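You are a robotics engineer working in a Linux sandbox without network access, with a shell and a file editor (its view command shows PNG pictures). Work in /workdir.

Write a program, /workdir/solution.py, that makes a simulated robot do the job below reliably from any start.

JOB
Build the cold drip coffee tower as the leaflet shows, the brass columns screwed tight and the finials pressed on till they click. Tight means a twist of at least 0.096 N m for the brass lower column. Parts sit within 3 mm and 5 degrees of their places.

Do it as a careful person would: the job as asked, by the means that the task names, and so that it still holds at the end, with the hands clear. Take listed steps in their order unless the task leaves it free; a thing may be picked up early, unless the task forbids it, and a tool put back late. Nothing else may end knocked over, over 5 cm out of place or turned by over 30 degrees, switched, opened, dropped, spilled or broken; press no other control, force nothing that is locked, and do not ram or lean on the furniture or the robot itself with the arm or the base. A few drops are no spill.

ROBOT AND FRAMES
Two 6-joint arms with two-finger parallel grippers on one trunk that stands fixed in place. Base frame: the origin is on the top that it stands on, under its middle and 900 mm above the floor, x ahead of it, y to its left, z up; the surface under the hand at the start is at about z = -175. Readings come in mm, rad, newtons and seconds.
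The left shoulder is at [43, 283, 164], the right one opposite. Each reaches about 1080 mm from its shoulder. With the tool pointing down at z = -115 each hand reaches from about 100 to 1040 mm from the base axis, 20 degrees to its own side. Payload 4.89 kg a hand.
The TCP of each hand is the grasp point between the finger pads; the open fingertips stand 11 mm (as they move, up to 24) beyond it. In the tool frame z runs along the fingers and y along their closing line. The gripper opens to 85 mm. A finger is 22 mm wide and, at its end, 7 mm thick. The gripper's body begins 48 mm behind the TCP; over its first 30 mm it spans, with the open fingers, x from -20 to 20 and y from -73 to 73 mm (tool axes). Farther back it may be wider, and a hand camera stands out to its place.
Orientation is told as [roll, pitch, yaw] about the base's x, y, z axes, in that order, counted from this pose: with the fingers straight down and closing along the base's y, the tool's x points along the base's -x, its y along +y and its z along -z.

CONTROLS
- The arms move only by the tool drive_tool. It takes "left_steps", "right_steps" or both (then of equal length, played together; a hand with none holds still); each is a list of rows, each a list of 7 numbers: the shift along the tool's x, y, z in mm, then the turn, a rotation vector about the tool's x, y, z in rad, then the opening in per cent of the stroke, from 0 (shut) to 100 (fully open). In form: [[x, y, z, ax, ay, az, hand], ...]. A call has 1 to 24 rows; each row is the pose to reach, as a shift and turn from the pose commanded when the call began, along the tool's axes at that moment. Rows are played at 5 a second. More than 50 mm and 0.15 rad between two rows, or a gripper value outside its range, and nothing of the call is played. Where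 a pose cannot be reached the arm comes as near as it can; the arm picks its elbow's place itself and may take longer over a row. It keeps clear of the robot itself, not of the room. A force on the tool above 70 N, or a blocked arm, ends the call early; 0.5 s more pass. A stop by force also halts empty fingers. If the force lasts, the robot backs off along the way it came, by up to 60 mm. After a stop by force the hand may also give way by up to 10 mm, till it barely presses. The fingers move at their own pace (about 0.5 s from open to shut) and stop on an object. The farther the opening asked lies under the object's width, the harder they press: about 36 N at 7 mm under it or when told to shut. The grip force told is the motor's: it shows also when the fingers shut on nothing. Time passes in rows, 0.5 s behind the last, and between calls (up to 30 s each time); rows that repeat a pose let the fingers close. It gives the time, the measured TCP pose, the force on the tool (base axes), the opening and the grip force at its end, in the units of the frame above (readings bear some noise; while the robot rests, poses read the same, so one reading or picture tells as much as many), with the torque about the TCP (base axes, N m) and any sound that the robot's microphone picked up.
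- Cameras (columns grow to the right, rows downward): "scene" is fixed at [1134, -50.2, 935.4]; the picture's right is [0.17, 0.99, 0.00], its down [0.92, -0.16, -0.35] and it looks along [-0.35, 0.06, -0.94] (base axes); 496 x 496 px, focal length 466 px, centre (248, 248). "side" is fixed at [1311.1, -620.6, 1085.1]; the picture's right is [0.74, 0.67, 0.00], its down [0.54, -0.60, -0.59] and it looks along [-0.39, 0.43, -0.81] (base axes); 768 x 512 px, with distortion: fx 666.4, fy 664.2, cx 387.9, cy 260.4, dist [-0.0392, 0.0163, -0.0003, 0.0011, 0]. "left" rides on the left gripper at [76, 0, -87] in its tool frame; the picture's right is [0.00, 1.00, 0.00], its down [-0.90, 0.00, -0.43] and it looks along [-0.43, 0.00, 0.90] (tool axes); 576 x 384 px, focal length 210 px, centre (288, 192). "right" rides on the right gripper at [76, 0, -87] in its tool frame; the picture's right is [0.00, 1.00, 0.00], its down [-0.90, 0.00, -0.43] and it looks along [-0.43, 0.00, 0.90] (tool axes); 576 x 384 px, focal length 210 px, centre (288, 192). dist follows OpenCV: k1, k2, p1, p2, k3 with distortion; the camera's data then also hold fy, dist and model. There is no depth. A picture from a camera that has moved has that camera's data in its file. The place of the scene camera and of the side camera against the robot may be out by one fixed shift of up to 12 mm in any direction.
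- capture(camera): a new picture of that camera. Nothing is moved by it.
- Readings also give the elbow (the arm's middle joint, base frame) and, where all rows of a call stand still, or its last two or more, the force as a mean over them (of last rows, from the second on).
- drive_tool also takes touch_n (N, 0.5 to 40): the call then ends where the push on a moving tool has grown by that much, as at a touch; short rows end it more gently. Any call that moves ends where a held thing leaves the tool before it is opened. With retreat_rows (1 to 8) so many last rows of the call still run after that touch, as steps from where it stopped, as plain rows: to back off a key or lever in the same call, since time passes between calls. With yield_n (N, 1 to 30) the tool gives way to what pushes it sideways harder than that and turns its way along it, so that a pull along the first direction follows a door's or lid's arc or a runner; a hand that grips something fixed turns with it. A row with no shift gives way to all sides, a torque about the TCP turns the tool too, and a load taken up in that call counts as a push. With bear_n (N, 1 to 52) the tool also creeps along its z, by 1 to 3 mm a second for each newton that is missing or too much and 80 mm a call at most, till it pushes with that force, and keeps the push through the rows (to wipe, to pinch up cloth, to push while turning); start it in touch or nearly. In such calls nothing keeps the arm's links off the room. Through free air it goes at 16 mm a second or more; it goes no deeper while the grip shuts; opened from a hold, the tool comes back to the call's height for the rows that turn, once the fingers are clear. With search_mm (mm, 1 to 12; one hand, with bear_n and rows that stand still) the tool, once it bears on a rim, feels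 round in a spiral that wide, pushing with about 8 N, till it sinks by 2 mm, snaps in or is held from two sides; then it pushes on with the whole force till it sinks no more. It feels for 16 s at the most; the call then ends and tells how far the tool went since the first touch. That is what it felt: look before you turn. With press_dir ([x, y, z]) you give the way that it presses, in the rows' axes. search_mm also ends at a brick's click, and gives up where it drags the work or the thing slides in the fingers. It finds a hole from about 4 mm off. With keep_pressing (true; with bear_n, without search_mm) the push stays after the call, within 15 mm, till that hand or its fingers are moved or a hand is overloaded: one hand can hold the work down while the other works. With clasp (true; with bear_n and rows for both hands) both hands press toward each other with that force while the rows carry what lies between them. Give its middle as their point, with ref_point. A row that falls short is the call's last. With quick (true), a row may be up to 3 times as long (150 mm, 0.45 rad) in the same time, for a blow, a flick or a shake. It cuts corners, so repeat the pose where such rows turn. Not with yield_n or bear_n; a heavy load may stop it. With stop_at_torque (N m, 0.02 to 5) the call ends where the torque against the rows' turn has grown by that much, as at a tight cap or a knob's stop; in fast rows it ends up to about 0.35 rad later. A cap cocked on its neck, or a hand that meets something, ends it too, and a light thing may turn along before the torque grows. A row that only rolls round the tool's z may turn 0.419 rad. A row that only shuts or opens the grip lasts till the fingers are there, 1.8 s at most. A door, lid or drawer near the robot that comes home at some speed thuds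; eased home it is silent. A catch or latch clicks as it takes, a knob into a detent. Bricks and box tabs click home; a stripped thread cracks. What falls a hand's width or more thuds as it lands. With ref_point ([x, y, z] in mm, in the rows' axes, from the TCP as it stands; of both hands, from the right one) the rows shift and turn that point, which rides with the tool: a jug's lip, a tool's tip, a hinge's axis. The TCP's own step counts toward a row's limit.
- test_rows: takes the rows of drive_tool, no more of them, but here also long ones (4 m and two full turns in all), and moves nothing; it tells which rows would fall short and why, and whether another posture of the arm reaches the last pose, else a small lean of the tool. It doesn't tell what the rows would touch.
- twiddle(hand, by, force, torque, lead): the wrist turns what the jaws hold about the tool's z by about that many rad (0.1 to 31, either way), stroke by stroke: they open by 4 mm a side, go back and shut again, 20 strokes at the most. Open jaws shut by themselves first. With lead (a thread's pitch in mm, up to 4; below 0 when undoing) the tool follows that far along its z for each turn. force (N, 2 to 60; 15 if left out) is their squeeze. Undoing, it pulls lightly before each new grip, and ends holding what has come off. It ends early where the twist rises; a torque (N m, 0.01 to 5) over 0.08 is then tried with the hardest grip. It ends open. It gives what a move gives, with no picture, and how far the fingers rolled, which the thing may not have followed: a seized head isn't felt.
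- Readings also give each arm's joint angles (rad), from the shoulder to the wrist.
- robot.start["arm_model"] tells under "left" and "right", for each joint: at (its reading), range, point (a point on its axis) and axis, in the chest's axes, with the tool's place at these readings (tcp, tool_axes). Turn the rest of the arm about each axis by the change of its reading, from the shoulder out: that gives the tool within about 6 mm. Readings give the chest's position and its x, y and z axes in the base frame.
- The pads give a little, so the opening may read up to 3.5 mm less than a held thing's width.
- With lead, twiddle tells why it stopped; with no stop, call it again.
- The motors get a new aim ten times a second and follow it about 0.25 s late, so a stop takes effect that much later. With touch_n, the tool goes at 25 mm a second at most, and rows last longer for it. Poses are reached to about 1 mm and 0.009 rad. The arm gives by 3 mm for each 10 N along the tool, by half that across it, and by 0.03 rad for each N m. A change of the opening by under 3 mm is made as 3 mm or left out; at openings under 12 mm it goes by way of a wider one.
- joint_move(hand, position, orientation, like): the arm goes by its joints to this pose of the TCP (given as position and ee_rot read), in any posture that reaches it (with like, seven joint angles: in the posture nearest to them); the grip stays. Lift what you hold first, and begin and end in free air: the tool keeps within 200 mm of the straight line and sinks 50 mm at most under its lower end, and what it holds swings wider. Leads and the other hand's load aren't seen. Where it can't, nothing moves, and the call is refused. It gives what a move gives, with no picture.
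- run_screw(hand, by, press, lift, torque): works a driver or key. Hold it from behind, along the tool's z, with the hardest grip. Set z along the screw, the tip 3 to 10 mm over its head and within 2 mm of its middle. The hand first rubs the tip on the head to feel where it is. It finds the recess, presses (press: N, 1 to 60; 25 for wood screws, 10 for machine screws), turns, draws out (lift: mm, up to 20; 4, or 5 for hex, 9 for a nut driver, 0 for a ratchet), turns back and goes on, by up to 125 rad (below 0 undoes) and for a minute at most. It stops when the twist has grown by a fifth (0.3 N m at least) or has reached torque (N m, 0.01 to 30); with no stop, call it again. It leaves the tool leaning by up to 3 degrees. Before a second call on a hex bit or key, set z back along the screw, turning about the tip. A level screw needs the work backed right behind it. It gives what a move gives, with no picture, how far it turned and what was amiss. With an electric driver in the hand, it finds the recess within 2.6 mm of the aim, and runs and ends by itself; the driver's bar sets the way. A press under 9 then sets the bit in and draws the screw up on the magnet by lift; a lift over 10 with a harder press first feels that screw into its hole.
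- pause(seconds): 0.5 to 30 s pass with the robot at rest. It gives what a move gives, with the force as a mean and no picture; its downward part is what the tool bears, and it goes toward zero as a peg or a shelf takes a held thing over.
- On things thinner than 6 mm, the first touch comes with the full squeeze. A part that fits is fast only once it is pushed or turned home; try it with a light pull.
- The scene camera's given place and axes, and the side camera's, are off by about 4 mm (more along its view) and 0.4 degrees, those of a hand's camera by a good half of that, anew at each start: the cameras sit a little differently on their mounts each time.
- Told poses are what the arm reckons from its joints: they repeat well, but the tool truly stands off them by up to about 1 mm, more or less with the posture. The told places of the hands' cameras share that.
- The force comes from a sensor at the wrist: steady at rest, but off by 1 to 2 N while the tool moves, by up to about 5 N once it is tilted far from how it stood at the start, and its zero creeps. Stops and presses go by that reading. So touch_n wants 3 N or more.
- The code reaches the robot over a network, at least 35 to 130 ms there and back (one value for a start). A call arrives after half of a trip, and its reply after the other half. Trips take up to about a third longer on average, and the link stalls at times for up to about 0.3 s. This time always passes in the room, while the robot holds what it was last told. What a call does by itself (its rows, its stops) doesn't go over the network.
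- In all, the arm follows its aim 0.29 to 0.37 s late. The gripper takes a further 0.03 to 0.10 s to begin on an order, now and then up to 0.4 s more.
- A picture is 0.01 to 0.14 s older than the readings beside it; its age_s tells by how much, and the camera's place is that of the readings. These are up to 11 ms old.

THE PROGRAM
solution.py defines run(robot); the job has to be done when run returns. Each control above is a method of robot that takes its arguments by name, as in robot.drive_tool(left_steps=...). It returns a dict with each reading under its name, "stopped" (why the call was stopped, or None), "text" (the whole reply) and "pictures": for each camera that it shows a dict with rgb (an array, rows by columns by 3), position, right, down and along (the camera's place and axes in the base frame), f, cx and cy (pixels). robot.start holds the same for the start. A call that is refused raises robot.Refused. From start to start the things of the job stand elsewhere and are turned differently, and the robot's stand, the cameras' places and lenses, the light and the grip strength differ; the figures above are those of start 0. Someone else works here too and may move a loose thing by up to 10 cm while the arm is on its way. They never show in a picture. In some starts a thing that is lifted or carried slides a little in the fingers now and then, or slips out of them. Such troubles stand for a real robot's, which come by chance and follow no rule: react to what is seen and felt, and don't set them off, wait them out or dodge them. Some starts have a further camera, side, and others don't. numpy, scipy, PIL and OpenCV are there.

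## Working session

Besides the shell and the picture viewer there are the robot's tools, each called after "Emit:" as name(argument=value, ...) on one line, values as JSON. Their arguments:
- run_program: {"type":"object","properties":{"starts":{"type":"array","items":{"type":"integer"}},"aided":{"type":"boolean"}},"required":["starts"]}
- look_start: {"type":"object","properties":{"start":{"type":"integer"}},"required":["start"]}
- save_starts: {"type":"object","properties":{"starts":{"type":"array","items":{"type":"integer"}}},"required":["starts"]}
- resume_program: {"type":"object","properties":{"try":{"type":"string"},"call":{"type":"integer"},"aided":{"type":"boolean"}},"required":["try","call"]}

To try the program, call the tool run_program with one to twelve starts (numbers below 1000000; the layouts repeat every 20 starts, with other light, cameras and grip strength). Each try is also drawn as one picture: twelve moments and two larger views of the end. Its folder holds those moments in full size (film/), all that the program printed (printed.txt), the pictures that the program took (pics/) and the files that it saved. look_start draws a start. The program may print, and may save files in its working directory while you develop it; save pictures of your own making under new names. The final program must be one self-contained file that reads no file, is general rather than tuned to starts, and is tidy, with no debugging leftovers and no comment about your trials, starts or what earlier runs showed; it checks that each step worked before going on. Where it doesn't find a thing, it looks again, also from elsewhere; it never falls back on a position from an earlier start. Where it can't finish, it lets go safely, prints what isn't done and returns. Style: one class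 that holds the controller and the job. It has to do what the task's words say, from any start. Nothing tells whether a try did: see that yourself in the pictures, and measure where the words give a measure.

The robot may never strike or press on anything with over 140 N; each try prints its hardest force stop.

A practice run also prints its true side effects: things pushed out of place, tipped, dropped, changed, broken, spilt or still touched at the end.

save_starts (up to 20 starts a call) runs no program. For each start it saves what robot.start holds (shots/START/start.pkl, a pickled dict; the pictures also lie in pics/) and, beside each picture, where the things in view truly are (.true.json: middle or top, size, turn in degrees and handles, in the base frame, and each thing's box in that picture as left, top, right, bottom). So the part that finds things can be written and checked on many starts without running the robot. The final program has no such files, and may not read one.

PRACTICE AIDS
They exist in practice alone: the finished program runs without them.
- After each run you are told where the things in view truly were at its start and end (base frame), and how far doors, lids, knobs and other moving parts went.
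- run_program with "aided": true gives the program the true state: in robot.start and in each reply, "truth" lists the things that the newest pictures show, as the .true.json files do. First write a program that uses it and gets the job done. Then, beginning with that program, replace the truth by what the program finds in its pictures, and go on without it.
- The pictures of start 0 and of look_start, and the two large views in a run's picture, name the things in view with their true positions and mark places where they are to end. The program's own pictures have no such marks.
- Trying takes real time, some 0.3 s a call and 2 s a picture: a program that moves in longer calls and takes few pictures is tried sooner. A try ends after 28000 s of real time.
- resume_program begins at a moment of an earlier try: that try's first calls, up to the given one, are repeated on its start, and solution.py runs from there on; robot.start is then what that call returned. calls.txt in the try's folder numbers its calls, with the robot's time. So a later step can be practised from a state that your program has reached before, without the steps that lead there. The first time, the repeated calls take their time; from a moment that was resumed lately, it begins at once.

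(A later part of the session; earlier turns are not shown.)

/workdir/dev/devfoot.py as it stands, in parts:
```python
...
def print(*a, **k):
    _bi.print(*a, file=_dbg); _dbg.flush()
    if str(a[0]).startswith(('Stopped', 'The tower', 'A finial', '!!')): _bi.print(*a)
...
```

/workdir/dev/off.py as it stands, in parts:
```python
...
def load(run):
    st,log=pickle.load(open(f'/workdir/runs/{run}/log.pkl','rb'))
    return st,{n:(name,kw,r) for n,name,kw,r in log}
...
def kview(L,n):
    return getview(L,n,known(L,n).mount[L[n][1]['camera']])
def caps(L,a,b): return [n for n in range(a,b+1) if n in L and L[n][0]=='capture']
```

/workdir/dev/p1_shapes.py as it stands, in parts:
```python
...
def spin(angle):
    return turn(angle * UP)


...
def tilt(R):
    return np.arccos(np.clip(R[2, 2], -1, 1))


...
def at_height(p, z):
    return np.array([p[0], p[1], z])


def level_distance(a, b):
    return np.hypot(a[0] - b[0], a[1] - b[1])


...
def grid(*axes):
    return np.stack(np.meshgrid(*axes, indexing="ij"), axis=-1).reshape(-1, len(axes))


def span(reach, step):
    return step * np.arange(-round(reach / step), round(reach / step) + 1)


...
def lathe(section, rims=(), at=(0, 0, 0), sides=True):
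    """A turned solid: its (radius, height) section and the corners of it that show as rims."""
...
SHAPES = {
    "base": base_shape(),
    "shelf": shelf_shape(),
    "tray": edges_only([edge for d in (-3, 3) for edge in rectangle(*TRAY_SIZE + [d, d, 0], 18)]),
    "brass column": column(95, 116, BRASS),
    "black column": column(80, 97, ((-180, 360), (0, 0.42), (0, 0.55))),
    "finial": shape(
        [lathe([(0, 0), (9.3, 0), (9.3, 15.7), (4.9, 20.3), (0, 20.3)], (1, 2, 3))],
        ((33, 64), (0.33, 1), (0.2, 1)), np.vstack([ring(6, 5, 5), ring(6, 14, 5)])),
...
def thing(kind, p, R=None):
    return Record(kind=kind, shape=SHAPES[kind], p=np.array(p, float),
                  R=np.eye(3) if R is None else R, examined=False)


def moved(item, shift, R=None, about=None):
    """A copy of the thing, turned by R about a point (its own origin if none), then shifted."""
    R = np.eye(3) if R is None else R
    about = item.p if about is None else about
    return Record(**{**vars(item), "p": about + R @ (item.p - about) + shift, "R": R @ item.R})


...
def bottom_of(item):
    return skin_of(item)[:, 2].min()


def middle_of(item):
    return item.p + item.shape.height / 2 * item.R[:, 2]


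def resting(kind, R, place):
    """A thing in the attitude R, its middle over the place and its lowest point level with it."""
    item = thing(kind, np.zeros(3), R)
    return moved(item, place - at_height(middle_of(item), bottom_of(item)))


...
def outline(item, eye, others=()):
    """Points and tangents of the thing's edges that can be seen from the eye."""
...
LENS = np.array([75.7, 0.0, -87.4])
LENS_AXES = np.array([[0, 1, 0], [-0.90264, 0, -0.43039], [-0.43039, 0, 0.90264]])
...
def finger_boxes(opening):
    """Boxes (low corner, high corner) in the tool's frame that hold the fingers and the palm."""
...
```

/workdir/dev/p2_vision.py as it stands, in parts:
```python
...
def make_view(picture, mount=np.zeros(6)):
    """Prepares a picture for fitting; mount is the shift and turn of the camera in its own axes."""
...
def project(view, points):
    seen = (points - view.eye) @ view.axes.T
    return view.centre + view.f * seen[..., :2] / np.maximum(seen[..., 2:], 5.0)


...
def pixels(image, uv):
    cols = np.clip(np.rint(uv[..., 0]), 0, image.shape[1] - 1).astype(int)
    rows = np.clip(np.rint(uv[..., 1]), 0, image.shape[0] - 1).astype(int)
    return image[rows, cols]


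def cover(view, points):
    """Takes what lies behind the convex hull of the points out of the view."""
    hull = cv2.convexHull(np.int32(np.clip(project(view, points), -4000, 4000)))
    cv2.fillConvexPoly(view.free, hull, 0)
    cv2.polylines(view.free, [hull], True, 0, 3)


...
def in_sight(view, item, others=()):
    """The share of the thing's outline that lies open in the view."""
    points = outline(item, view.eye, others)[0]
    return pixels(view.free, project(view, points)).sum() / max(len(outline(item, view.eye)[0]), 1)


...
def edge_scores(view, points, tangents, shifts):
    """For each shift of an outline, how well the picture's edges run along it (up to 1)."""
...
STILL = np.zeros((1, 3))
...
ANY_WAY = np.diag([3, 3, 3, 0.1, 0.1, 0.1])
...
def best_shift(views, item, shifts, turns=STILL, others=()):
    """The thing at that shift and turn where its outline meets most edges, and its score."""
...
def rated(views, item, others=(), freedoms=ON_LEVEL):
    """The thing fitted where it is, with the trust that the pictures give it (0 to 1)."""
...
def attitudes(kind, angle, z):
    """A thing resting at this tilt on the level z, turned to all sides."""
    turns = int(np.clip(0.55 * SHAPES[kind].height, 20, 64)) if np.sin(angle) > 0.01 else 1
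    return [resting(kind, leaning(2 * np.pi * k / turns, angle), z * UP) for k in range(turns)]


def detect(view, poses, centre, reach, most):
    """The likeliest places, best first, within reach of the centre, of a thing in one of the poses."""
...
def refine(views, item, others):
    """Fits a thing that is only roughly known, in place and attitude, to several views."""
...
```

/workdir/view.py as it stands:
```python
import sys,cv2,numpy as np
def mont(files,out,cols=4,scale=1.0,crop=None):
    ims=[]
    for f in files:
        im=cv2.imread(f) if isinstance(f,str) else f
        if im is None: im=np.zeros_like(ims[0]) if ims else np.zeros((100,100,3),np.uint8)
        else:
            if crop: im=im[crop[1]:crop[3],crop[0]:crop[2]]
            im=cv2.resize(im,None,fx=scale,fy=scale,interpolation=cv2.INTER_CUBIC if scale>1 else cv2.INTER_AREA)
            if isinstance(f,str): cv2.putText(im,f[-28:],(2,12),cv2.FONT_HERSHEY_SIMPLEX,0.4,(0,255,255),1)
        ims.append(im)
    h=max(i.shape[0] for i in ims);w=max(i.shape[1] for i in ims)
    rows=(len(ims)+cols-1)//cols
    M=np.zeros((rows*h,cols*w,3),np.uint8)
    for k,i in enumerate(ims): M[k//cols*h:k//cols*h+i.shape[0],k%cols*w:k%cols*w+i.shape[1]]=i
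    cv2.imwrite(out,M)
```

View /workdir/v/a.png

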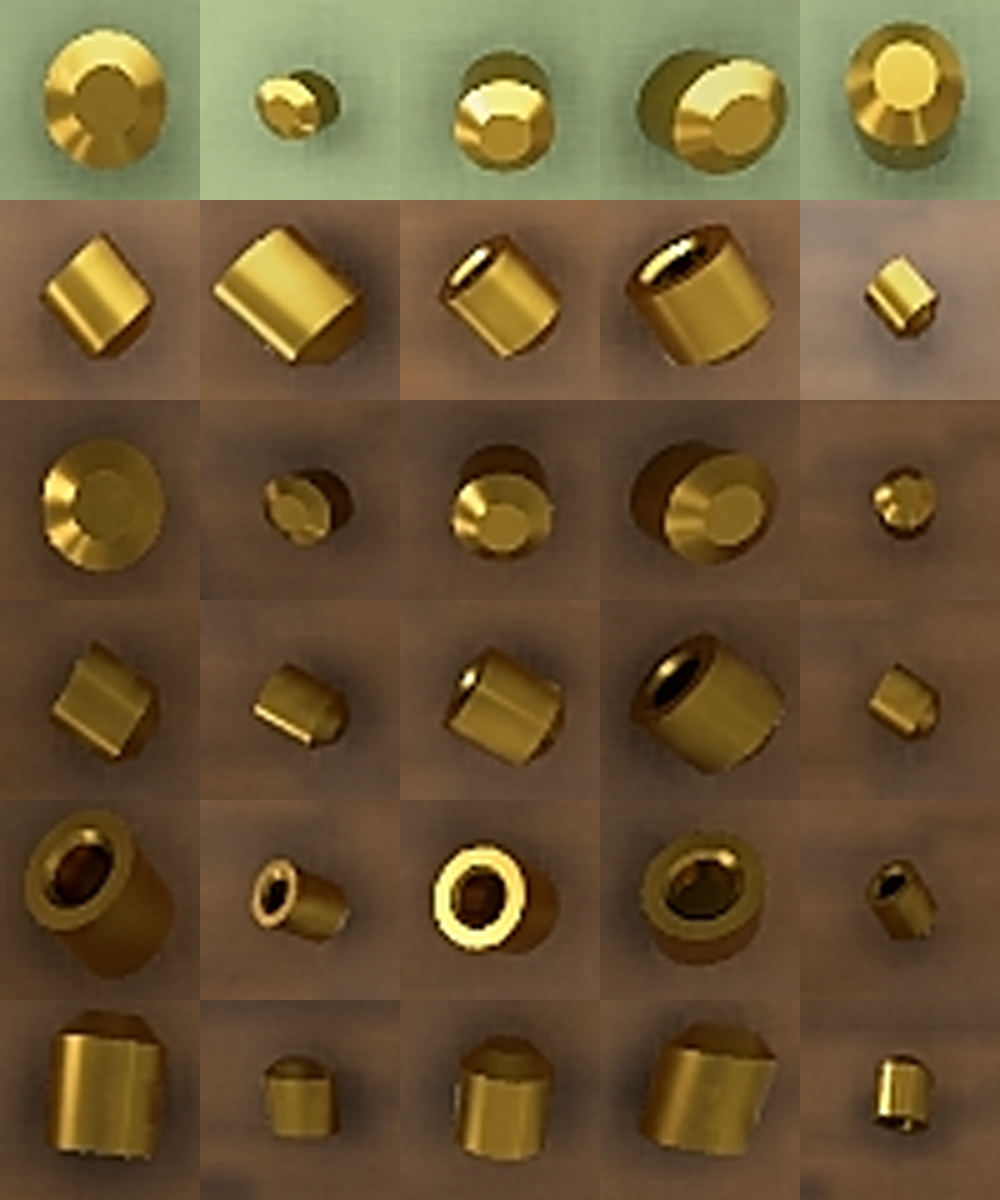

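```bash
cd /workdir; python3 - <<'E'
exec(open('/workdir/dev/off.py').read())
import glob,os,re
data=[]
for run in sorted(glob.glob('runs/012_*'))+['runs/011_start116']:
    name=os.path.basename(run)
    st,L=load(name)
    lines=open(run+'/debug.txt').read().split('\n'); pics=[]
    for l in lines:
        m=re.match(r'\s+pic #(\d+)',l)
        if m: pics.append(int(m[1]))
        m=re.match(r'\s+examined (.*) \[(.*)\] tilt (\S+) az (\S+) bottom (\S+) trust (\S+)',l)
        if m:
            ns=pics[-5:]; mid=np.array(m[2].split(),float)
            key={'brass column':'brass lower','black column':'black upper','cup':'grounds cup','chamber':'water chamber','lid':'lid','funnel':'funnel','carafe':'coffee carafe'}.get(m[1],m[1])
            ts=[t for n in ns for t in L[n][2].get('truth',[]) if key in t['name']]
            t=min(ts,key=lambda t:np.linalg.norm(np.array(t.get('centre',t.get('top')))-mid)) if ts else None
            data.append(dict(run=name,ns=ns,kind=m[1],mid=mid,tilt=float(m[3]),az=float(m[4]),trust=float(m[6]),truth=t,
              pics=[(L[n][2]['pictures'],L[n][2]['_known'],L[n][1]['camera'],[L[k][2][L[n][1]['camera']+'_gripper_width'] for k in range(n-3,n) if L[n][1]['camera']+'_gripper_width' in L[k][2]][-1]) for n in ns]))
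pickle.dump(data,open('/tmp/exam.pkl','wb'))
print(len(data))
print(data[0]['truth'])
for i,d in enumerate(data):
    t=d['truth']
    c=t and np.array(t.get('centre',t.get('top')))
    if t is None or np.linalg.norm(c-d['mid'])<45:
        print(i,d['run'][-3:],d['kind'],d['mid'],d['tilt'],d['az'],d['trust'],t and {k:v for k,v in t.items() if k not in('name','box')})
E
```

```text
150
{'name': 'brass lower column', 'centre': [605.0, -340.0, -113.0], 'size': [18.0, 18.0, 116.0], 'yaw': 90.0, 'tilt': 0, 'foot_top_z': [-171.0, -55.0]}
2 120 funnel [ 690.7 -163.5 -164.5] 0.0 -160.0 0.95 {'centre': [691.0, -164.0, -165.0], 'size': [45.0, 45.0, 20.0], 'yaw': -94.0, 'tilt': 0, 'foot_top_z': [-175.0, -155.0]}
3 120 finial [ 809.5  -11.5 -169.8] 180.0 53.0 0.69 None
4 120 finial [ 808.8  -11.8 -168.8] 180.0 -47.0 0.66 None
5 120 finial [ 808.4  -12.  -169.1] 180.0 -12.0 0.66 None
6 120 finial [ 809.4  -11.9 -169.7] 180.0 -4.0 0.62 None
7 120 finial [ 808.2  -11.9 -168.6] 180.0 -57.0 0.69 None
8 120 finial [ 808.6  -11.6 -170.6] 180.0 131.0 0.66 None
9 120 finial [ 809.1  -11.9 -169.9] 180.0 -55.0 0.69 None
10 120 finial [ 808.6  -11.6 -169.3] 180.0 82.0 0.64 None
11 120 finial [ 808.5  -11.8 -170.3] 180.0 -5.0 0.69 None
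12 121 brass column [622.  -81.2 -96.4] 0.0 -113.0 0.61 {'centre': [622.0, -81.0, -97.0], 'size': [18.0, 18.0, 116.0], 'yaw': 89.0, 'tilt': 0, 'foot_top_z': [-155.0, -39.0]}
13 121 filter [ 691.5 -164.3 -183.5] 180.0 61.0 0.93 {'centre': [691.0, -164.0, -159.0], 'size': [46.0, 46.0, 32.0], 'yaw': 165.0, 'tilt': 0, 'foot_top_z': [-175.0, -143.0]}
14 121 filter [ 495.7 -205.6 -161. ] 123.0 73.0 0.74 {'centre': [495.0, -206.0, -162.0], 'size': [46.0, 46.0, 32.0], 'yaw': 27.0, 'tilt': 123, 'foot_top_z': [-197.0, -127.0]}
15 121 filter [ 484.9 -165.8 -183.2] 180.0 34.0 0.94 {'centre': [484.0, -166.0, -159.0], 'size': [46.0, 46.0, 32.0], 'yaw': 32.0, 'tilt': 0, 'foot_top_z': [-175.0, -143.0]}
16 121 filter [ 483.4 -165.6 -183.4] 180.0 125.0 0.93 {'centre': [483.0, -166.0, -159.0], 'size': [46.0, 46.0, 32.0], 'yaw': 33.0, 'tilt': 0, 'foot_top_z': [-175.0, -143.0]}
17 121 filter [ 482.6 -167.5 -183.2] 180.0 94.0 0.94 {'centre': [482.0, -167.0, -159.0], 'size': [46.0, 46.0, 32.0], 'yaw': 33.0, 'tilt': 0, 'foot_top_z': [-175.0, -143.0]}
18 121 filter [ 482.7 -165.9 -183.4] 180.0 53.0 0.93 {'centre': [482.0, -166.0, -159.0], 'size': [46.0, 46.0, 32.0], 'yaw': 32.0, 'tilt': 0, 'foot_top_z': [-175.0, -143.0]}
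19 121 filter [ 448.8  -75.8 -183.5] 180.0 122.0 0.86 {'centre': [448.0, -76.0, -159.0], 'size': [46.0, 46.0, 32.0], 'yaw': -6.0, 'tilt': 0, 'foot_top_z': [-175.0, -143.0]}
20 121 filter [ 448.   -74.1 -183.4] 180.0 85.0 0.85 {'centre': [447.0, -74.0, -159.0], 'size': [46.0, 46.0, 32.0], 'yaw': -7.0, 'tilt': 0, 'foot_top_z': [-175.0, -143.0]}
21 121 filter [ 448.7  -71.6 -183.1] 180.0 94.0 0.87 {'centre': [448.0, -72.0, -159.0], 'size': [46.0, 46.0, 32.0], 'yaw': -7.0, 'tilt': 0, 'foot_top_z': [-175.0, -143.0]}
22 122 carafe [ 721.1    5.7 -154.8] 165.7 84.0 0.66 {'centre': [721.0, 3.0, -134.0], 'size': [59.0, 59.0, 65.0], 'yaw': 77.0, 'tilt': 28, 'foot_top_z': [-179.0, -89.0]}
23 122 carafe [ 724.     5.7 -156.3] 165.8 56.0 0.72 {'centre': [721.0, 3.0, -134.0], 'size': [59.0, 59.0, 65.0], 'yaw': 77.0, 'tilt': 28, 'foot_top_z': [-179.0, -89.0]}
25 122 carafe [ 721.7   18.4 -160.2] 164.9 84.0 0.8 {'centre': [722.0, 12.0, -136.0], 'size': [59.0, 59.0, 65.0], 'yaw': 76.0, 'tilt': 17, 'foot_top_z': [-177.0, -95.0]}
26 122 carafe [ 551.  -156.4 -144.9] 90.0 69.0 0.75 {'centre': [551.0, -156.0, -145.0], 'size': [59.0, 59.0, 65.0], 'yaw': 159.0, 'tilt': 90, 'foot_top_z': [-177.0, -114.0]}
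27 123 shelf [ 674.7   49.1 -170.5] 0.0 168.0 0.89 {'centre': [659.0, 47.0, -171.0], 'size': [130.0, 117.0, 8.0], 'yaw': 102.0, 'tilt': 0, 'foot_top_z': [-175.0, -167.0]}
28 123 spreader [ 727.8 -242.8 -158.8] 147.0 39.0 0.78 {'centre': [728.0, -243.0, -158.0], 'size': [54.0, 54.0, 23.0], 'yaw': -94.0, 'tilt': 146, 'foot_top_z': [-189.0, -127.0]}
29 123 spreader [ 480.  -177.4 -163. ] 0.0 167.0 0.84 {'centre': [481.0, -177.0, -163.0], 'size': [54.0, 54.0, 23.0], 'yaw': 2.0, 'tilt': 0, 'foot_top_z': [-175.0, -152.0]}
30 123 finial [ 749.2 -250.  -165.7] 180.0 -6.0 0.88 None
31 123 finial [ 697.4 -178.  -169. ] 180.0 6.0 0.82 None
32 123 finial [ 697.5 -177.7 -169.9] 180.0 36.0 0.82 None
33 123 finial [ 697.3 -178.2 -168.1] 180.0 61.0 0.79 None
34 123 finial [ 697.3 -178.1 -169.1] 180.0 62.0 0.81 None
35 123 finial [ 697.4 -178.1 -168.7] 180.0 41.0 0.8 None
36 123 finial [ 697.3 -177.9 -169.3] 180.0 66.0 0.83 None
37 123 finial [ 697.  -178.  -168.7] 180.0 54.0 0.81 None
38 123 finial [ 697.4 -177.9 -169.3] 180.0 59.0 0.83 None
79 124 cup [ 649.8   77.7 -143.6] 53.1 -127.0 0.77 {'centre': [650.0, 78.0, -144.0], 'size': [54.0, 54.0, 59.0], 'yaw': 137.0, 'tilt': 53, 'foot_top_z': [-186.0, -102.0]}
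80 124 cup [ 539.4  -97.1 -145.4] 0.0 -37.0 0.88 {'centre': [540.0, -97.0, -145.0], 'size': [54.0, 54.0, 59.0], 'yaw': 31.0, 'tilt': 0, 'foot_top_z': [-175.0, -116.0]}
82 124 black column [769.3 -99.9   1.8] 15.2 101.0 0.81 {'centre': [770.0, -99.0, 1.0], 'size': [18.0, 18.0, 97.0], 'yaw': 83.0, 'tilt': 15, 'foot_top_z': [-49.0, 51.0]}
83 124 finial [ 731.7 -333.2 -164.4] 180.0 24.0 0.89 None
84 124 finial [ 520.8 -125.7 -165.2] 90.0 41.0 0.69 None
85 124 finial [ 505.1 -140.2 -168.6] 180.0 112.0 0.82 None
86 124 finial [ 518.4 -122.5 -168.7] 180.0 48.0 0.54 None
87 124 finial [ 510.1 -128.1 -163.2] 138.2 45.0 0.74 None
88 124 finial [ 489.9 -152.6 -170.5] 180.0 -2.0 0.49 None
89 124 finial [ 791.   -41.2 -161.9] 133.0 6.0 0.0 None
91 126 carafe [ 756.1  -56.4 -148.5] 180.0 50.0 0.75 {'centre': [756.0, -57.0, -122.0], 'size': [59.0, 59.0, 65.0], 'yaw': 70.0, 'tilt': 0, 'foot_top_z': [-155.0, -90.0]}
92 126 carafe [ 756.   -56.3 -148.2] 180.0 42.0 0.81 {'centre': [756.0, -57.0, -122.0], 'size': [59.0, 59.0, 65.0], 'yaw': 70.0, 'tilt': 0, 'foot_top_z': [-155.0, -90.0]}
93 126 carafe [ 756.1  -56.2 -149. ] 180.0 -1.0 0.81 {'centre': [756.0, -57.0, -122.0], 'size': [59.0, 59.0, 65.0], 'yaw': 70.0, 'tilt': 0, 'foot_top_z': [-155.0, -90.0]}
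94 126 carafe [ 548.1  -73.  -141.3] 0.0 -153.0 0.77 {'centre': [548.0, -74.0, -142.0], 'size': [59.0, 59.0, 65.0], 'yaw': 127.0, 'tilt': 0, 'foot_top_z': [-175.0, -110.0]}
95 126 funnel [756.4 -57.6 -86.1] 0.0 92.0 0.94 {'centre': [757.0, -58.0, -88.0], 'size': [45.0, 45.0, 20.0], 'yaw': 90.0, 'tilt': 0, 'foot_top_z': [-98.0, -78.0]}
96 126 shelf [757.  -56.5 -56. ] 0.0 -3.0 0.72 {'centre': [755.0, -42.0, -56.0], 'size': [130.0, 117.0, 8.0], 'yaw': 7.0, 'tilt': 0, 'foot_top_z': [-60.0, -52.0]}
97 126 cup [756.  -56.1 -36.5] 0.0 -22.0 0.85 {'centre': [756.0, -57.0, -36.0], 'size': [54.0, 54.0, 59.0], 'yaw': 90.0, 'tilt': 0, 'foot_top_z': [-66.0, -7.0]}
98 126 filter [756.1 -56.3 -29.9] 0.0 -149.0 0.48 {'centre': [756.0, -57.0, -32.0], 'size': [46.0, 46.0, 32.0], 'yaw': 90.0, 'tilt': 0, 'foot_top_z': [-48.0, -16.0]}
101 127 carafe [ 617.3  315.7 -138. ] 0.0 162.0 0.74 {'centre': [617.0, 316.0, -138.0], 'size': [59.0, 59.0, 65.0], 'yaw': 91.0, 'tilt': 0, 'foot_top_z': [-171.0, -106.0]}
102 127 carafe [ 747.9  -55.6 -121.9] 0.0 -142.0 0.85 {'centre': [748.0, -55.0, -122.0], 'size': [59.0, 59.0, 65.0], 'yaw': 118.0, 'tilt': 0, 'foot_top_z': [-155.0, -90.0]}
103 127 funnel [747.  -54.7 -87.5] 0.0 -175.0 0.93 {'centre': [747.0, -54.0, -88.0], 'size': [45.0, 45.0, 20.0], 'yaw': 175.0, 'tilt': 0, 'foot_top_z': [-98.0, -78.0]}
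104 127 shelf [746.7 -49.7 -35.1] 0.0 -177.0 0.76 {'centre': [745.0, -64.0, -35.0], 'size': [130.0, 117.0, 8.0], 'yaw': 172.0, 'tilt': 0, 'foot_top_z': [-39.0, -31.0]}
105 127 cup [747.9 -53.2 -36.6] 0.0 -132.0 0.89 {'centre': [748.0, -53.0, -36.0], 'size': [54.0, 54.0, 59.0], 'yaw': 85.0, 'tilt': 0, 'foot_top_z': [-66.0, -7.0]}
106 127 filter [748.7 -52.2 -31.2] 0.0 83.0 0.82 {'centre': [749.0, -52.0, -32.0], 'size': [46.0, 46.0, 32.0], 'yaw': 88.0, 'tilt': 0, 'foot_top_z': [-48.0, -16.0]}
107 127 spreader [749.9 -56.9   2.3] 17.0 119.0 0.85 {'centre': [750.0, -56.0, 2.0], 'size': [54.0, 54.0, 23.0], 'yaw': 94.0, 'tilt': 17, 'foot_top_z': [-20.0, 23.0]}
108 128 black column [ 702.9    3.7 -155.8] 107.7 74.0 0.69 {'centre': [702.0, 4.0, -156.0], 'size': [18.0, 18.0, 97.0], 'yaw': -68.0, 'tilt': 108, 'foot_top_z': [-181.0, -130.0]}
109 128 black column [ 702.5    3.8 -155.5] 108.5 74.0 0.69 {'centre': [702.0, 4.0, -156.0], 'size': [18.0, 18.0, 97.0], 'yaw': -68.0, 'tilt': 108, 'foot_top_z': [-181.0, -130.0]}
110 128 black column [ 702.7    3.9 -155. ] 108.0 74.0 0.69 {'centre': [702.0, 4.0, -156.0], 'size': [18.0, 18.0, 97.0], 'yaw': -68.0, 'tilt': 108, 'foot_top_z': [-181.0, -130.0]}
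111 128 black column [ 702.5    3.8 -155.5] 108.4 74.0 0.69 {'centre': [702.0, 4.0, -156.0], 'size': [18.0, 18.0, 97.0], 'yaw': -68.0, 'tilt': 108, 'foot_top_z': [-181.0, -130.0]}
112 128 black column [ 702.5    4.  -155.6] 108.5 74.0 0.71 {'centre': [702.0, 4.0, -156.0], 'size': [18.0, 18.0, 97.0], 'yaw': -68.0, 'tilt': 108, 'foot_top_z': [-181.0, -130.0]}
113 128 black column [ 702.6    3.9 -155.1] 108.4 74.0 0.71 {'centre': [702.0, 4.0, -156.0], 'size': [18.0, 18.0, 97.0], 'yaw': -68.0, 'tilt': 108, 'foot_top_z': [-181.0, -130.0]}
114 128 black column [ 702.6    3.9 -154.9] 108.0 74.0 0.69 {'centre': [702.0, 4.0, -156.0], 'size': [18.0, 18.0, 97.0], 'yaw': -68.0, 'tilt': 108, 'foot_top_z': [-181.0, -130.0]}
115 128 black column [ 702.6    3.8 -155.1] 108.1 74.0 0.69 {'centre': [702.0, 4.0, -156.0], 'size': [18.0, 18.0, 97.0], 'yaw': -68.0, 'tilt': 108, 'foot_top_z': [-181.0, -130.0]}
116 128 black column [ 702.7    3.9 -155.2] 108.1 74.0 0.68 {'centre': [702.0, 4.0, -156.0], 'size': [18.0, 18.0, 97.0], 'yaw': -68.0, 'tilt': 108, 'foot_top_z': [-181.0, -130.0]}
118 129 carafe [ 636.8  275.3 -137.4] 0.0 167.0 0.72 {'centre': [636.0, 275.0, -138.0], 'size': [59.0, 59.0, 65.0], 'yaw': 89.0, 'tilt': 0, 'foot_top_z': [-171.0, -106.0]}
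119 129 funnel [ 739.1 -379.9 -160.5] 0.0 -95.0 0.93 {'centre': [739.0, -380.0, -161.0], 'size': [45.0, 45.0, 20.0], 'yaw': 104.0, 'tilt': 0, 'foot_top_z': [-171.0, -151.0]}
120 129 cup [ 635.5  286.8 -143.7] 90.5 177.0 0.74 {'centre': [635.0, 287.0, -144.0], 'size': [54.0, 54.0, 59.0], 'yaw': 87.0, 'tilt': 90, 'foot_top_z': [-171.0, -116.0]}
121 130 shelf [ 657.4  183.4 -154.9] 0.0 -156.0 0.93 {'centre': [642.0, 183.0, -155.0], 'size': [130.0, 117.0, 8.0], 'yaw': 92.0, 'tilt': 0, 'foot_top_z': [-159.0, -151.0]}
122 130 black column [ 675.7 -254.9 -121.5] 0.0 175.0 0.9 {'centre': [676.0, -255.0, -122.0], 'size': [18.0, 18.0, 97.0], 'yaw': 91.0, 'tilt': 0, 'foot_top_z': [-171.0, -74.0]}
123 130 finial [ 749.7 -370.  -164.2] 180.0 90.0 0.89 None
124 130 finial [ 748.9 -251.6 -164.4] 180.0 -45.0 0.87 None
125 130 finial [ 548.6 -108.  -168.9] 180.0 6.0 0.59 None
126 130 finial [ 540.5 -110.5 -163.5] 139.2 18.0 0.88 None
127 130 finial [ 541.4 -111.2 -163.2] 138.2 -34.0 0.84 None
128 130 finial [ 533.6 -117.  -168.6] 180.0 53.0 0.81 None
129 130 finial [ 440.9 -114.2 -169.5] 180.0 -7.0 0.58 None
130 130 finial [ 475.1 -115.4 -164.1] 180.0 -108.0 0.84 None
131 130 finial [ 549.7 -113.2 -167.5] 180.0 46.0 0.58 None
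132 131 brass column [ 886.8  -62.1 -166.2] 90.0 84.0 0.67 {'centre': [887.0, -62.0, -166.0], 'size': [18.0, 18.0, 116.0], 'yaw': -6.0, 'tilt': 90, 'foot_top_z': [-177.0, -156.0]}
133 131 brass column [ 888.4  -62.3 -165.5] 90.0 84.0 0.67 {'centre': [887.0, -62.0, -166.0], 'size': [18.0, 18.0, 116.0], 'yaw': -6.0, 'tilt': 90, 'foot_top_z': [-177.0, -156.0]}
134 131 brass column [ 888.2  -62.5 -164.5] 90.0 84.0 0.67 {'centre': [887.0, -62.0, -166.0], 'size': [18.0, 18.0, 116.0], 'yaw': -6.0, 'tilt': 90, 'foot_top_z': [-177.0, -156.0]}
135 131 brass column [ 888.5  -62.3 -165.3] 90.0 84.0 0.66 {'centre': [887.0, -62.0, -166.0], 'size': [18.0, 18.0, 116.0], 'yaw': -6.0, 'tilt': 90, 'foot_top_z': [-177.0, -156.0]}
136 131 brass column [ 888.3  -62.4 -165.4] 90.0 84.0 0.67 {'centre': [887.0, -62.0, -166.0], 'size': [18.0, 18.0, 116.0], 'yaw': -6.0, 'tilt': 90, 'foot_top_z': [-177.0, -156.0]}
137 131 brass column [ 886.2  -62.3 -165.6] 90.0 84.0 0.65 {'centre': [887.0, -62.0, -166.0], 'size': [18.0, 18.0, 116.0], 'yaw': -6.0, 'tilt': 90, 'foot_top_z': [-177.0, -156.0]}
138 131 brass column [ 888.3  -62.3 -165.5] 90.0 84.0 0.65 {'centre': [887.0, -62.0, -166.0], 'size': [18.0, 18.0, 116.0], 'yaw': -6.0, 'tilt': 90, 'foot_top_z': [-177.0, -156.0]}
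139 131 brass column [ 885.6  -62.3 -164.6] 90.0 84.0 0.66 {'centre': [887.0, -62.0, -166.0], 'size': [18.0, 18.0, 116.0], 'yaw': -6.0, 'tilt': 90, 'foot_top_z': [-177.0, -156.0]}
140 131 brass column [ 888.4  -62.5 -164.6] 90.0 84.0 0.66 {'centre': [887.0, -62.0, -166.0], 'size': [18.0, 18.0, 116.0], 'yaw': -6.0, 'tilt': 90, 'foot_top_z': [-177.0, -156.0]}
141 116 brass column [ 643.  -185.1 -144.3] 90.0 -66.0 0.68 {'centre': [642.0, -185.0, -146.0], 'size': [18.0, 18.0, 116.0], 'yaw': 24.0, 'tilt': 90, 'foot_top_z': [-157.0, -136.0]}
142 116 brass column [ 631.2 -190.9 -144.4] 90.0 -66.0 0.69 {'centre': [630.0, -190.0, -146.0], 'size': [18.0, 18.0, 116.0], 'yaw': -156.0, 'tilt': 90, 'foot_top_z': [-157.0, -136.0]}
143 116 brass column [ 451.3 -167.5 -164.9] 90.0 139.0 0.62 {'centre': [451.0, -167.0, -166.0], 'size': [18.0, 18.0, 116.0], 'yaw': 49.0, 'tilt': 90, 'foot_top_z': [-177.0, -156.0]}
144 116 brass column [ 416.4 -120.7 -165.4] 90.0 134.0 0.61 {'centre': [416.0, -120.0, -166.0], 'size': [18.0, 18.0, 116.0], 'yaw': 44.0, 'tilt': 90, 'foot_top_z': [-177.0, -156.0]}
145 116 brass column [ 406.6 -152.  -165.1] 90.0 131.0 0.64 {'centre': [406.0, -151.0, -166.0], 'size': [18.0, 18.0, 116.0], 'yaw': -139.0, 'tilt': 90, 'foot_top_z': [-179.0, -154.0]}
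146 116 brass column [ 423.1 -137.9 -164.8] 90.0 143.0 0.67 {'centre': [423.0, -137.0, -166.0], 'size': [18.0, 18.0, 116.0], 'yaw': -127.0, 'tilt': 90, 'foot_top_z': [-179.0, -154.0]}
147 116 brass column [ 421.8 -140.9 -165.6] 90.0 128.0 0.64 {'centre': [421.0, -141.0, -166.0], 'size': [18.0, 18.0, 116.0], 'yaw': -143.0, 'tilt': 90, 'foot_top_z': [-177.0, -156.0]}
148 116 brass column [ 429.4 -135.7 -165.3] 90.0 135.0 0.63 {'centre': [429.0, -135.0, -166.0], 'size': [18.0, 18.0, 116.0], 'yaw': -135.0, 'tilt': 90, 'foot_top_z': [-179.0, -154.0]}
149 116 brass column [ 429.  -132.2 -165.2] 90.0 126.0 0.69 {'centre': [428.0, -132.0, -166.0], 'size': [18.0, 18.0, 116.0], 'yaw': -144.0, 'tilt': 90, 'foot_top_z': [-179.0, -154.0]}
```

```bash
cd /workdir; cat > dev/t5.py <<'E'
exec(open('/workdir/dev/off.py').read())
import time
DATA=pickle.load(open('/tmp/exam.pkl','rb'))
def case(i):
    d=DATA[i]; views=[]
    for pics,K,hand,w in d['pics']:
        v=make_view(pics[hand],K['mount'][hand]); v.R=v.told_axes.T@LENS_AXES; v.p=v.told_eye-v.R@LENS; v.rgb=pics[hand]['rgb']
        for low,high in finger_boxes(w): cover(v,grid(*zip(low,high))@v.R.T+v.p)
        views.append(v)
    others=[thing(*t) for t in K['loose']+K['tower']]
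    others=[o for o in others if level_distance(o.p,d['mid'])<200]
    return d,views,others,K['table_z']
def crop(v,c,h=20,s=4):
    u=project(v,np.array(c)); x,y=int(np.clip(u[0],h,575-h)),int(np.clip(u[1],h,383-h))
    return cv2.resize(v.rgb[y-h:y+h,x-h:x+h,::-1].copy(),None,fx=s,fy=s,interpolation=cv2.INTER_CUBIC)
E
python3 - <<'E'
exec(open('/workdir/dev/t5.py').read())
rows=[]
for i in (3,30,31,123,124,125,126,127,128,129,130,131):
    d,views,o,tz=case(i)
    r=np.hstack([crop(v,d['mid'],18,3) for v in views]); cv2.putText(r,str(i),(2,12),0,.45,(255,255,255)); rows.append(r)
cv2.imwrite('v/a.png',np.hstack([np.vstack(rows[:6]),np.vstack(rows[6:])]))
E
```

```text
(no output)
```

View /workdir/v/a.png

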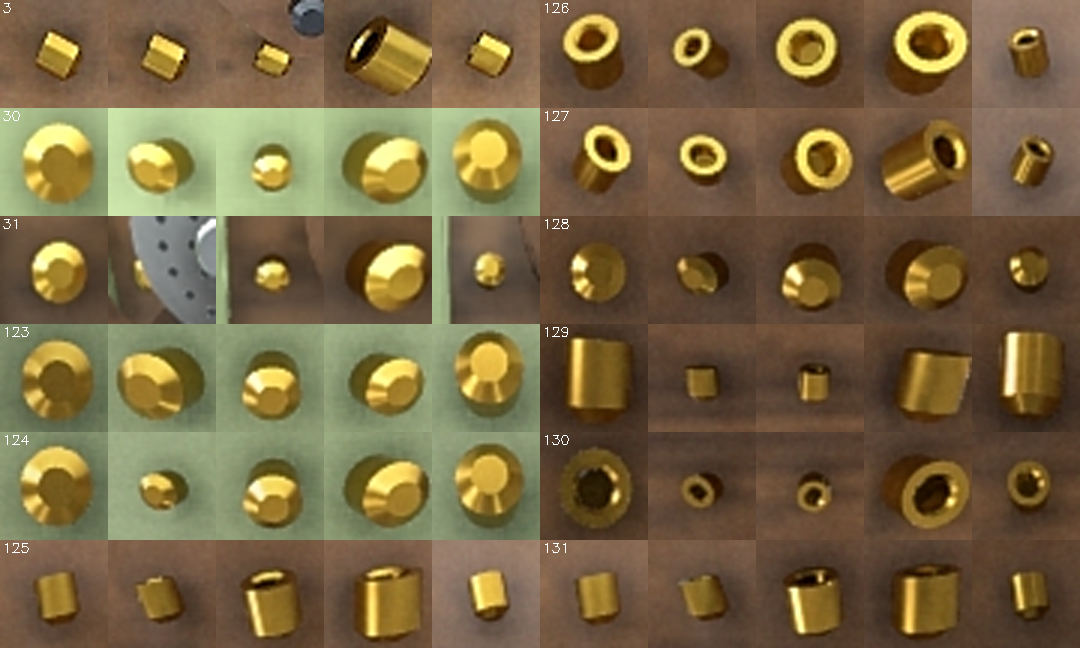

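```bash
cd /workdir; cp dev/p1_shapes.py dev/p1_v012.txt; cp dev/p2_vision.py dev/p2_v012.txt; cp dev/p3_robot.py dev/p3_v012.txt
python3 - <<'E'
import re
p='/workdir/dev/p1_shapes.py'; s=open(p).read()
s=s.replace("[lathe([(0, 0), (9.3, 0), (9.3, 15.7), (4.9, 20.3), (0, 20.3)], (1, 2, 3))],","[lathe([(0, 13), (5, 13), (5.7, 0), (9.3, 0), (9.3, 15.7), (4.9, 20.3), (0, 20.3)], (2, 3, 4, 5))],")
open(p,'w').write(s)
E
cat >> dev/t5.py <<'E'
FIN={3:90,30:0,31:0,123:0,124:0,128:0,125:90,129:90,131:90,126:138,127:138,130:180,83:0,84:90,85:0,86:90,87:138,88:90}
def true_tilt(i):
    d=DATA[i]
    if d['kind']=='finial': return FIN.get(i)
    t=d['truth']
    if t and np.linalg.norm(np.array(t['centre'])-d['mid'])<45: return t['tilt']
def evidence(views,item,others,base=0.3):
    tot=0
    for view in views:
        P,T=outline(item,view.eye,others); tot+=(edge_scores(view,P,T,STILL)[0]-base)*len(P)
    return tot
E
cat > /tmp/b.py <<'E'
exec(open('/workdir/dev/t5.py').read())
from multiprocessing import Pool
cv2.setNumThreads(1)
def job(i):
    d,views,others,tz=case(i); out=[]
    form=SHAPES[d['kind']]
    mid=d['mid'].copy() if d['kind']=='finial' else np.array(d['truth']['centre'])
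    z=tz+4 if mid[2]<-130 else mid[2]-form.height/2
    hunch=resting(d['kind'],np.eye(3),at_height(mid,z)+[3,-3,0])
    views.sort(key=lambda view: -round(in_sight(view, hunch, others), 1))
    views = views[:2] + [view for view in views[2:] if in_sight(view, hunch, others) > 0.4]
    middle=middle_of(hunch); guesses=[]
    for angle in form.tilts:
        poses = attitudes(hunch.kind, angle, bottom_of(hunch))
        for guess in detect(views[0], poses, middle, 0, 1):
            guesses.append(guess)
            if len(poses) > 1: guesses.append(moved(guess, 0, spin(np.pi), middle_of(guess)))
    for g in guesses:
        it=refine(views,g,others)
        out.append((round(evidence(views,it,others)),round(np.degrees(tilt(it.R))),round(bottom_of(it)-tz),round(float(it.trust),2)))
    return '%d %s true %s: %s'%(i,d['kind'],true_tilt(i),sorted(out,reverse=True)[:5])
if __name__=='__main__':
    with Pool(6) as p:
        for r in p.map(job,sorted(FIN)+[13,14,22,25,26,28,79,91,98,107,108,120,132]): print(r)
E
nproc; time OMP_NUM_THREADS=1 OPENBLAS_NUM_THREADS=1 python3 /tmp/b.py
```

```text
2
3 finial true 90: [(95, 172, -7, 0.62), (81, 0, -1, 0.6), (67, 147, -3, 0.54), (62, 151, -3, 0.52), (62, 90, -5, 0.57)]
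30 finial true 0: [(121, 1, 3, 0.83), (97, 179, -1, 0.71), (85, 165, 0, 0.59), (84, 164, 0, 0.58), (51, 94, 2, 0.43)]
31 finial true 0: [(105, 2, 0, 0.75), (99, 175, -4, 0.66), (93, 158, -6, 0.54), (92, 178, -4, 0.67), (59, 90, -3, 0.0)]
83 finial true 0: [(134, 0, 4, 0.86), (104, 179, 0, 0.72), (66, 163, -2, 0.53), (59, 158, -2, 0.5), (47, 90, 3, 0.47)]
84 finial true 90: [(64, 9, 1, 0.49), (59, 172, -3, 0.49), (54, 156, -3, 0.48), (45, 82, 3, 0.41), (43, 100, 5, 0.42)]
85 finial true 0: [(101, 0, 0, 0.78), (82, 180, -5, 0.67), (80, 177, -4, 0.65), (62, 160, -6, 0.52), (16, 93, -4, 0.38)]
86 finial true 90: [(75, 91, 0, 0.67), (59, 173, -5, 0.52), (54, 165, -4, 0.5), (51, 168, -3, 0.5), (50, 12, -1, 0.51)]
87 finial true 138: [(147, 138, 0, 0.73), (141, 138, 0, 0.68), (78, 23, -2, 0.58), (43, 133, 2, 0.46), (18, 76, -5, 0.38)]
88 finial true 90: [(82, 92, 0, 0.67), (70, 94, 0, 0.58), (55, 171, -4, 0.46), (46, 15, -2, 0.45), (35, 151, -4, 0.44)]
123 finial true 0: [(129, 0, 4, 0.85), (108, 179, 0, 0.71), (82, 164, 1, 0.57), (57, 145, 0, 0.45), (52, 92, 3, 0.45)]
124 finial true 0: [(119, 0, 4, 0.82), (92, 179, 0, 0.7), (73, 152, -1, 0.51), (63, 161, -2, 0.54), (53, 95, 2, 0.45)]
125 finial true 90: [(88, 171, -6, 0.55), (76, 10, -3, 0.51), (72, 164, -5, 0.51), (67, 91, 1, 0.48), (53, 159, -3, 0.45)]
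126 finial true 138: [(174, 139, 0, 0.86), (173, 140, -1, 0.86), (128, 36, 0, 0.73), (76, 123, -3, 0.51), (59, 92, 2, 0.47)]
127 finial true 138: [(155, 138, 0, 0.82), (154, 139, 0, 0.83), (107, 24, -3, 0.65), (63, 128, 1, 0.48), (46, 84, -3, 0.46)]
128 finial true 0: [(106, 1, 0, 0.78), (83, 179, -5, 0.66), (81, 159, -7, 0.56), (66, 162, -3, 0.55), (44, 91, -2, 0.44)]
129 finial true 90: [(83, 170, -4, 0.54), (72, 9, -1, 0.52), (57, 158, -2, 0.46), (56, 91, -2, 0.51), (51, 92, 0, 0.5)]
130 finial true 180: [(128, 176, -1, 0.77), (123, 170, 0, 0.7), (118, 169, -2, 0.69), (111, 4, 3, 0.73), (30, 95, 4, 0.42)]
131 finial true 90: [(66, 174, -4, 0.5), (62, 90, 1, 0.5), (52, 158, -1, 0.49), (52, 1, -1, 0.46), (50, 90, 0, 0.5)]
13 filter true 0: [(310, 179, -26, 0.93), (304, 0, 0, 0.8), (302, 176, -26, 0.92), (-72, 126, 18, 0.16)]
14 filter true 123: [(210, 125, 0, 0.76), (19, 14, 2, 0.31), (-77, 120, 9, 0.06)]
22 carafe true 28: [(183, 167, -20, 0.71), (55, 84, -11, 0.39), (52, 7, 2, 0.38), (-13, 94, 16, 0.31)]
25 carafe true 17: [(226, 12, 0, 0.63), (203, 169, -22, 0.78), (10, 97, -30, 0.34), (7, 78, -11, 0.33)]
26 carafe true 90: [(321, 89, -3, 0.78), (93, 80, -7, 0.41), (40, 163, -34, 0.37), (32, 11, -13, 0.33)]
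28 spreader true 146: [(373, 146, 3, 0.78), (363, 146, 3, 0.78), (214, 175, -2, 0.5), (91, 8, -3, 0.37)]
79 cup true 53: [(395, 53, -1, 0.77), (88, 83, 2, 0.38), (46, 9, -24, 0.35), (16, 159, -17, 0.35), (-10, 41, -3, 0.3)]
91 carafe true 0: [(281, 1, 19, 0.74), (185, 179, -8, 0.76), (82, 106, -1, 0.44), (60, 67, -16, 0.4)]
98 filter true 0: [(184, 0, 127, 0.6), (177, 179, 140, 0.36), (102, 150, 132, 0.31), (35, 143, 128, 0.2)]
107 spreader true 17: [(330, 17, 159, 0.85), (284, 166, 158, 0.63), (283, 166, 158, 0.64), (213, 173, 160, 0.47)]
108 black column true 108: [(131, 108, 0, 0.69), (83, 72, 1, 0.59), (-76, 1, 31, 0.09)]
120 cup true 90: [(388, 91, 3, 0.74), (159, 90, 4, 0.53), (-2, 9, -6, 0.3), (-8, 173, 7, 0.32), (-9, 38, 4, 0.3)]
132 brass column true 90: [(248, 90, -1, 0.68), (129, 86, -4, 0.46)]
real	2m6.542s
user	3m58.319s
sys	0m7.423s
```

```bash
cd /workdir; cat > /tmp/rec.py <<'E'
def support(views, item, others):
    """By how many pixels of edge the views bear out a thing's outline beyond what chance does."""
    total = 0.0
    for view in views:
        points, tangents = outline(item, view.eye, others)
        uv = project(view, points)
        steps = (project(view, points + tangents) - uv) * pixels(view.free, uv)[:, None]
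        length = np.linalg.norm(steps, axis=1)
        angle = 2 * np.arctan2(steps[:, 0], -steps[:, 1])
        agreement = (pixels(view.grain, uv) * np.column_stack([np.cos(angle), np.sin(angle)])).sum(axis=1)
        total += (agreement - BASE) @ length
    return total
BASE=0.3
def recognise2(views, hunch, others, table_z, log):
    form, middle = hunch.shape, middle_of(hunch)
    def merit(item):
        return support(views, item, others) - 20 * max(table_z - 2.5 - bottom_of(item), 0)
    angles = [*form.tilts] + [a for a in np.radians(np.arange(20,180,20)) if np.abs(a-np.array(form.tilts)).min()>0.17]
    guesses=[]
    t0=time.time()
    for angle in angles:
        poses = attitudes(hunch.kind, angle, bottom_of(hunch))
        for view in views[:3] if angle in form.tilts else views[:1]:
            guesses += detect(view, poses, middle, 0, 1)
    t1=time.time()
    wide, close = grid(span(16, 2), span(16, 2), span(24, 2)), grid(*[span(3, 1.5)] * 3)
    guesses=[best_shift(views, g, wide, others=others)[0] for g in guesses]
    guesses.sort(key=merit,reverse=True)
    t2=time.time()
    out=[]
    for k,item in enumerate(guesses[:8]):
        for axis in np.vstack([np.eye(3), np.eye(3) / 2]):
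            item = best_shift(views, item, close, np.outer(span(0.24, 0.08), axis), others)[0]
        item=rated(views, item, others, ANY_WAY); out.append(item)
        log.append((round(merit(item)),k,round(np.degrees(tilt(item.R))),round(bottom_of(item)-table_z),round(float(item.trust),2)))
    log.sort(reverse=True); del log[4:]; log.append((round(t1-t0),round(t2-t1),round(time.time()-t2)))
    return max(out,key=merit)
E
cat > /tmp/b.py <<'E'
exec(open('/workdir/dev/t5.py').read()); exec(open('/tmp/rec.py').read())
from multiprocessing import Pool
cv2.setNumThreads(1)
def job(i):
    d,views,others,tz=case(i); out=[]
    form=SHAPES[d['kind']]
    mid=d['mid'].copy() if d['kind']=='finial' else np.array(d['truth']['centre'])
    z=tz+4 if mid[2]<-130 else mid[2]-form.height/2
    hunch=resting(d['kind'],np.eye(3),at_height(mid,z)+[3,-3,0])
    views.sort(key=lambda view: -round(in_sight(view, hunch, others), 1))
    views = views[:2] + [view for view in views[2:] if in_sight(view, hunch, others) > 0.4]
    it=recognise2(views,hunch,others,tz,out)
    return '%s %d %s true %s: %s'%('ok ' if abs(np.degrees(tilt(it.R))-true_tilt(i))<8 else 'BAD',i,d['kind'],true_tilt(i),out)
if __name__=='__main__':
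    with Pool(2) as p:
        for r in p.map(job,[int(a) for a in sys.argv[1:]] or sorted(FIN)+[13,14,22,25,26,28,79,91,98,107,108,120,132]): print(r)
E
time OMP_NUM_THREADS=1 OPENBLAS_NUM_THREADS=1 python3 /tmp/b.py
```

```text
ok  3 finial true 90: [(82, 4, 90, 0, 0.65), (49, 0, 91, -2, 0.57), (5, 1, 90, -5, 0.57), (-1, 3, 90, -5, 0.58), (1, 6, 12)]
ok  30 finial true 0: [(119, 6, 1, 3, 0.84), (119, 0, 1, 3, 0.84), (118, 2, 1, 3, 0.84), (117, 1, 1, 3, 0.83), (1, 6, 10)]
ok  31 finial true 0: [(76, 3, 2, 0, 0.75), (76, 1, 1, 0, 0.76), (75, 0, 1, 0, 0.76), (74, 2, 2, 0, 0.75), (1, 5, 12)]
ok  83 finial true 0: [(136, 0, 0, 4, 0.86), (134, 2, 0, 4, 0.86), (131, 1, 0, 4, 0.86), (102, 5, 180, 0, 0.72), (1, 5, 3)]
ok  84 finial true 90: [(104, 0, 93, -1, 0.69), (101, 3, 93, -1, 0.68), (101, 1, 93, -1, 0.68), (79, 2, 93, -1, 0.6), (1, 5, 3)]
ok  85 finial true 0: [(92, 2, 0, 0, 0.78), (91, 0, 0, 0, 0.78), (89, 1, 0, 0, 0.78), (30, 3, 180, -5, 0.67), (1, 5, 3)]
ok  86 finial true 90: [(76, 4, 92, 0, 0.67), (76, 3, 91, 0, 0.66), (74, 0, 91, 0, 0.67), (73, 2, 92, 0, 0.66), (1, 5, 3)]
ok  87 finial true 138: [(126, 4, 138, 0, 0.69), (124, 7, 138, 0, 0.73), (124, 5, 139, 0, 0.73), (123, 1, 138, 0, 0.68), (1, 4, 3)]
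ok  88 finial true 90: [(82, 2, 93, 0, 0.65), (82, 1, 92, 0, 0.67), (82, 0, 92, 0, 0.67), (43, 4, 17, 1, 0.51), (1, 5, 3)]
ok  123 finial true 0: [(134, 2, 0, 4, 0.86), (133, 1, 0, 4, 0.85), (132, 0, 0, 4, 0.85), (130, 7, 0, 4, 0.85), (1, 5, 3)]
ok  124 finial true 0: [(116, 7, 0, 4, 0.83), (115, 2, 0, 4, 0.83), (115, 1, 0, 4, 0.82), (114, 0, 0, 4, 0.83), (1, 5, 4)]
ok  125 finial true 90: [(77, 7, 92, 0, 0.64), (56, 0, 92, 1, 0.48), (53, 5, 91, 1, 0.48), (53, 1, 91, 2, 0.48), (1, 6, 11)]
ok  126 finial true 138: [(137, 1, 139, 0, 0.86), (136, 2, 139, 0, 0.86), (135, 6, 140, -1, 0.86), (134, 5, 140, -1, 0.85), (1, 6, 11)]
ok  127 finial true 138: [(119, 7, 138, 0, 0.83), (118, 1, 138, 0, 0.82), (117, 5, 139, 0, 0.83), (117, 3, 138, 0, 0.82), (1, 6, 11)]
ok  128 finial true 0: [(90, 0, 1, 0, 0.78), (89, 1, 1, 0, 0.78), (86, 2, 1, 0, 0.77), (46, 3, 91, -2, 0.44), (1, 6, 11)]
ok  129 finial true 90: [(84, 0, 93, 0, 0.61), (67, 1, 92, 4, 0.5), (57, 4, 92, 0, 0.5), (53, 2, 10, -2, 0.53), (1, 5, 2)]
ok  130 finial true 180: [(101, 6, 176, -1, 0.76), (101, 1, 176, -1, 0.77), (101, 0, 177, 0, 0.77), (100, 2, 176, -1, 0.77), (1, 5, 2)]
ok  131 finial true 90: [(71, 0, 91, 0, 0.62), (49, 3, 90, 1, 0.5), (43, 1, 90, 1, 0.49), (36, 5, 1, 1, 0.48), (1, 6, 11)]
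ok  13 filter true 0: [(270, 2, 0, 0, 0.79), (269, 3, 0, 0, 0.79), (269, 0, 0, 0, 0.8), (268, 1, 0, 0, 0.78), (1, 6, 14)]
ok  14 filter true 123: [(196, 1, 125, 0, 0.77), (195, 0, 125, 0, 0.76), (192, 2, 125, 0, 0.76), (27, 4, 14, 2, 0.31), (1, 5, 4)]
ok  22 carafe true 28: [(259, 6, 27, -2, 0.71), (136, 1, 18, -1, 0.48), (64, 0, 7, 2, 0.38), (14, 2, 102, 17, 0.33), (4, 9, 14)]
ok  25 carafe true 17: [(194, 0, 17, 0, 0.7), (193, 3, 17, 0, 0.7), (191, 2, 16, -2, 0.72), (176, 1, 12, 0, 0.63), (4, 9, 13)]
ok  26 carafe true 90: [(264, 0, 89, -3, 0.79), (263, 5, 89, -3, 0.79), (263, 3, 89, -3, 0.79), (263, 2, 89, -3, 0.78), (4, 8, 8)]
ok  28 spreader true 146: [(397, 5, 146, 3, 0.78), (396, 1, 146, 3, 0.79), (385, 4, 146, 3, 0.78), (385, 2, 146, 3, 0.78), (1, 9, 19)]
ok  79 cup true 53: [(350, 2, 53, -1, 0.78), (347, 0, 53, -1, 0.77), (342, 1, 53, -1, 0.77), (41, 6, 83, 2, 0.38), (4, 11, 17)]
ok  91 carafe true 0: [(258, 2, 1, 19, 0.74), (258, 1, 1, 19, 0.74), (257, 0, 1, 19, 0.74), (211, 3, 3, 18, 0.68), (3, 7, 9)]
BAD 98 filter true 0: [(232, 1, 179, 140, 0.36), (227, 4, 178, 140, 0.29), (210, 0, 0, 127, 0.55), (207, 2, 0, 127, 0.6), (1, 3, 9)]
ok  107 spreader true 17: [(361, 4, 17, 159, 0.85), (358, 0, 17, 159, 0.85), (356, 6, 17, 159, 0.85), (356, 5, 17, 159, 0.85), (1, 9, 17)]
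ok  108 black column true 108: [(119, 5, 108, 0, 0.7), (119, 0, 108, 0, 0.7), (118, 3, 108, 0, 0.68), (118, 2, 108, 0, 0.69), (2, 4, 11)]
ok  120 cup true 90: [(384, 1, 91, 3, 0.74), (384, 0, 91, 3, 0.74), (376, 2, 91, 3, 0.73), (161, 3, 90, 4, 0.53), (4, 10, 10)]
ok  132 brass column true 90: [(213, 1, 90, -1, 0.68), (211, 2, 90, -1, 0.68), (210, 3, 90, -1, 0.67), (209, 0, 90, -1, 0.68), (1, 5, 7)]
real	4m40.999s
user	8m6.788s
sys	0m15.844s
```

```bash
cd /workdir; python3 - <<'E'
exec(open('/workdir/dev/off.py').read())
ims=[]
for run,a in (('012_start124',149),('012_start125',295),('012_start122',96),('012_start128',0)):
    st,L=load(run)
    if a==0:
        import re
        a=int(re.findall(r'attempt 2 call (\d+)',open(f'runs/{run}/debug.txt').read())[0])
    n=caps(L,a,a+6)[0]; v=kview(L,n); print(run,n,v.eye)
    ims.append(v.rgb[...,::-1])
cv2.imwrite('v/a.png',np.vstack([np.hstack(ims[:2]),np.hstack(ims[2:])]))
E
```

```text
012_start124 151 [675.55608728  35.15702237 165.79053836]
012_start125 297 [733.93274429  79.2195215  192.55341629]
012_start122 98 [651.46620705 -56.44675211 169.20244474]
012_start128 203 [668.23624787 -62.371904   165.97506916]
```

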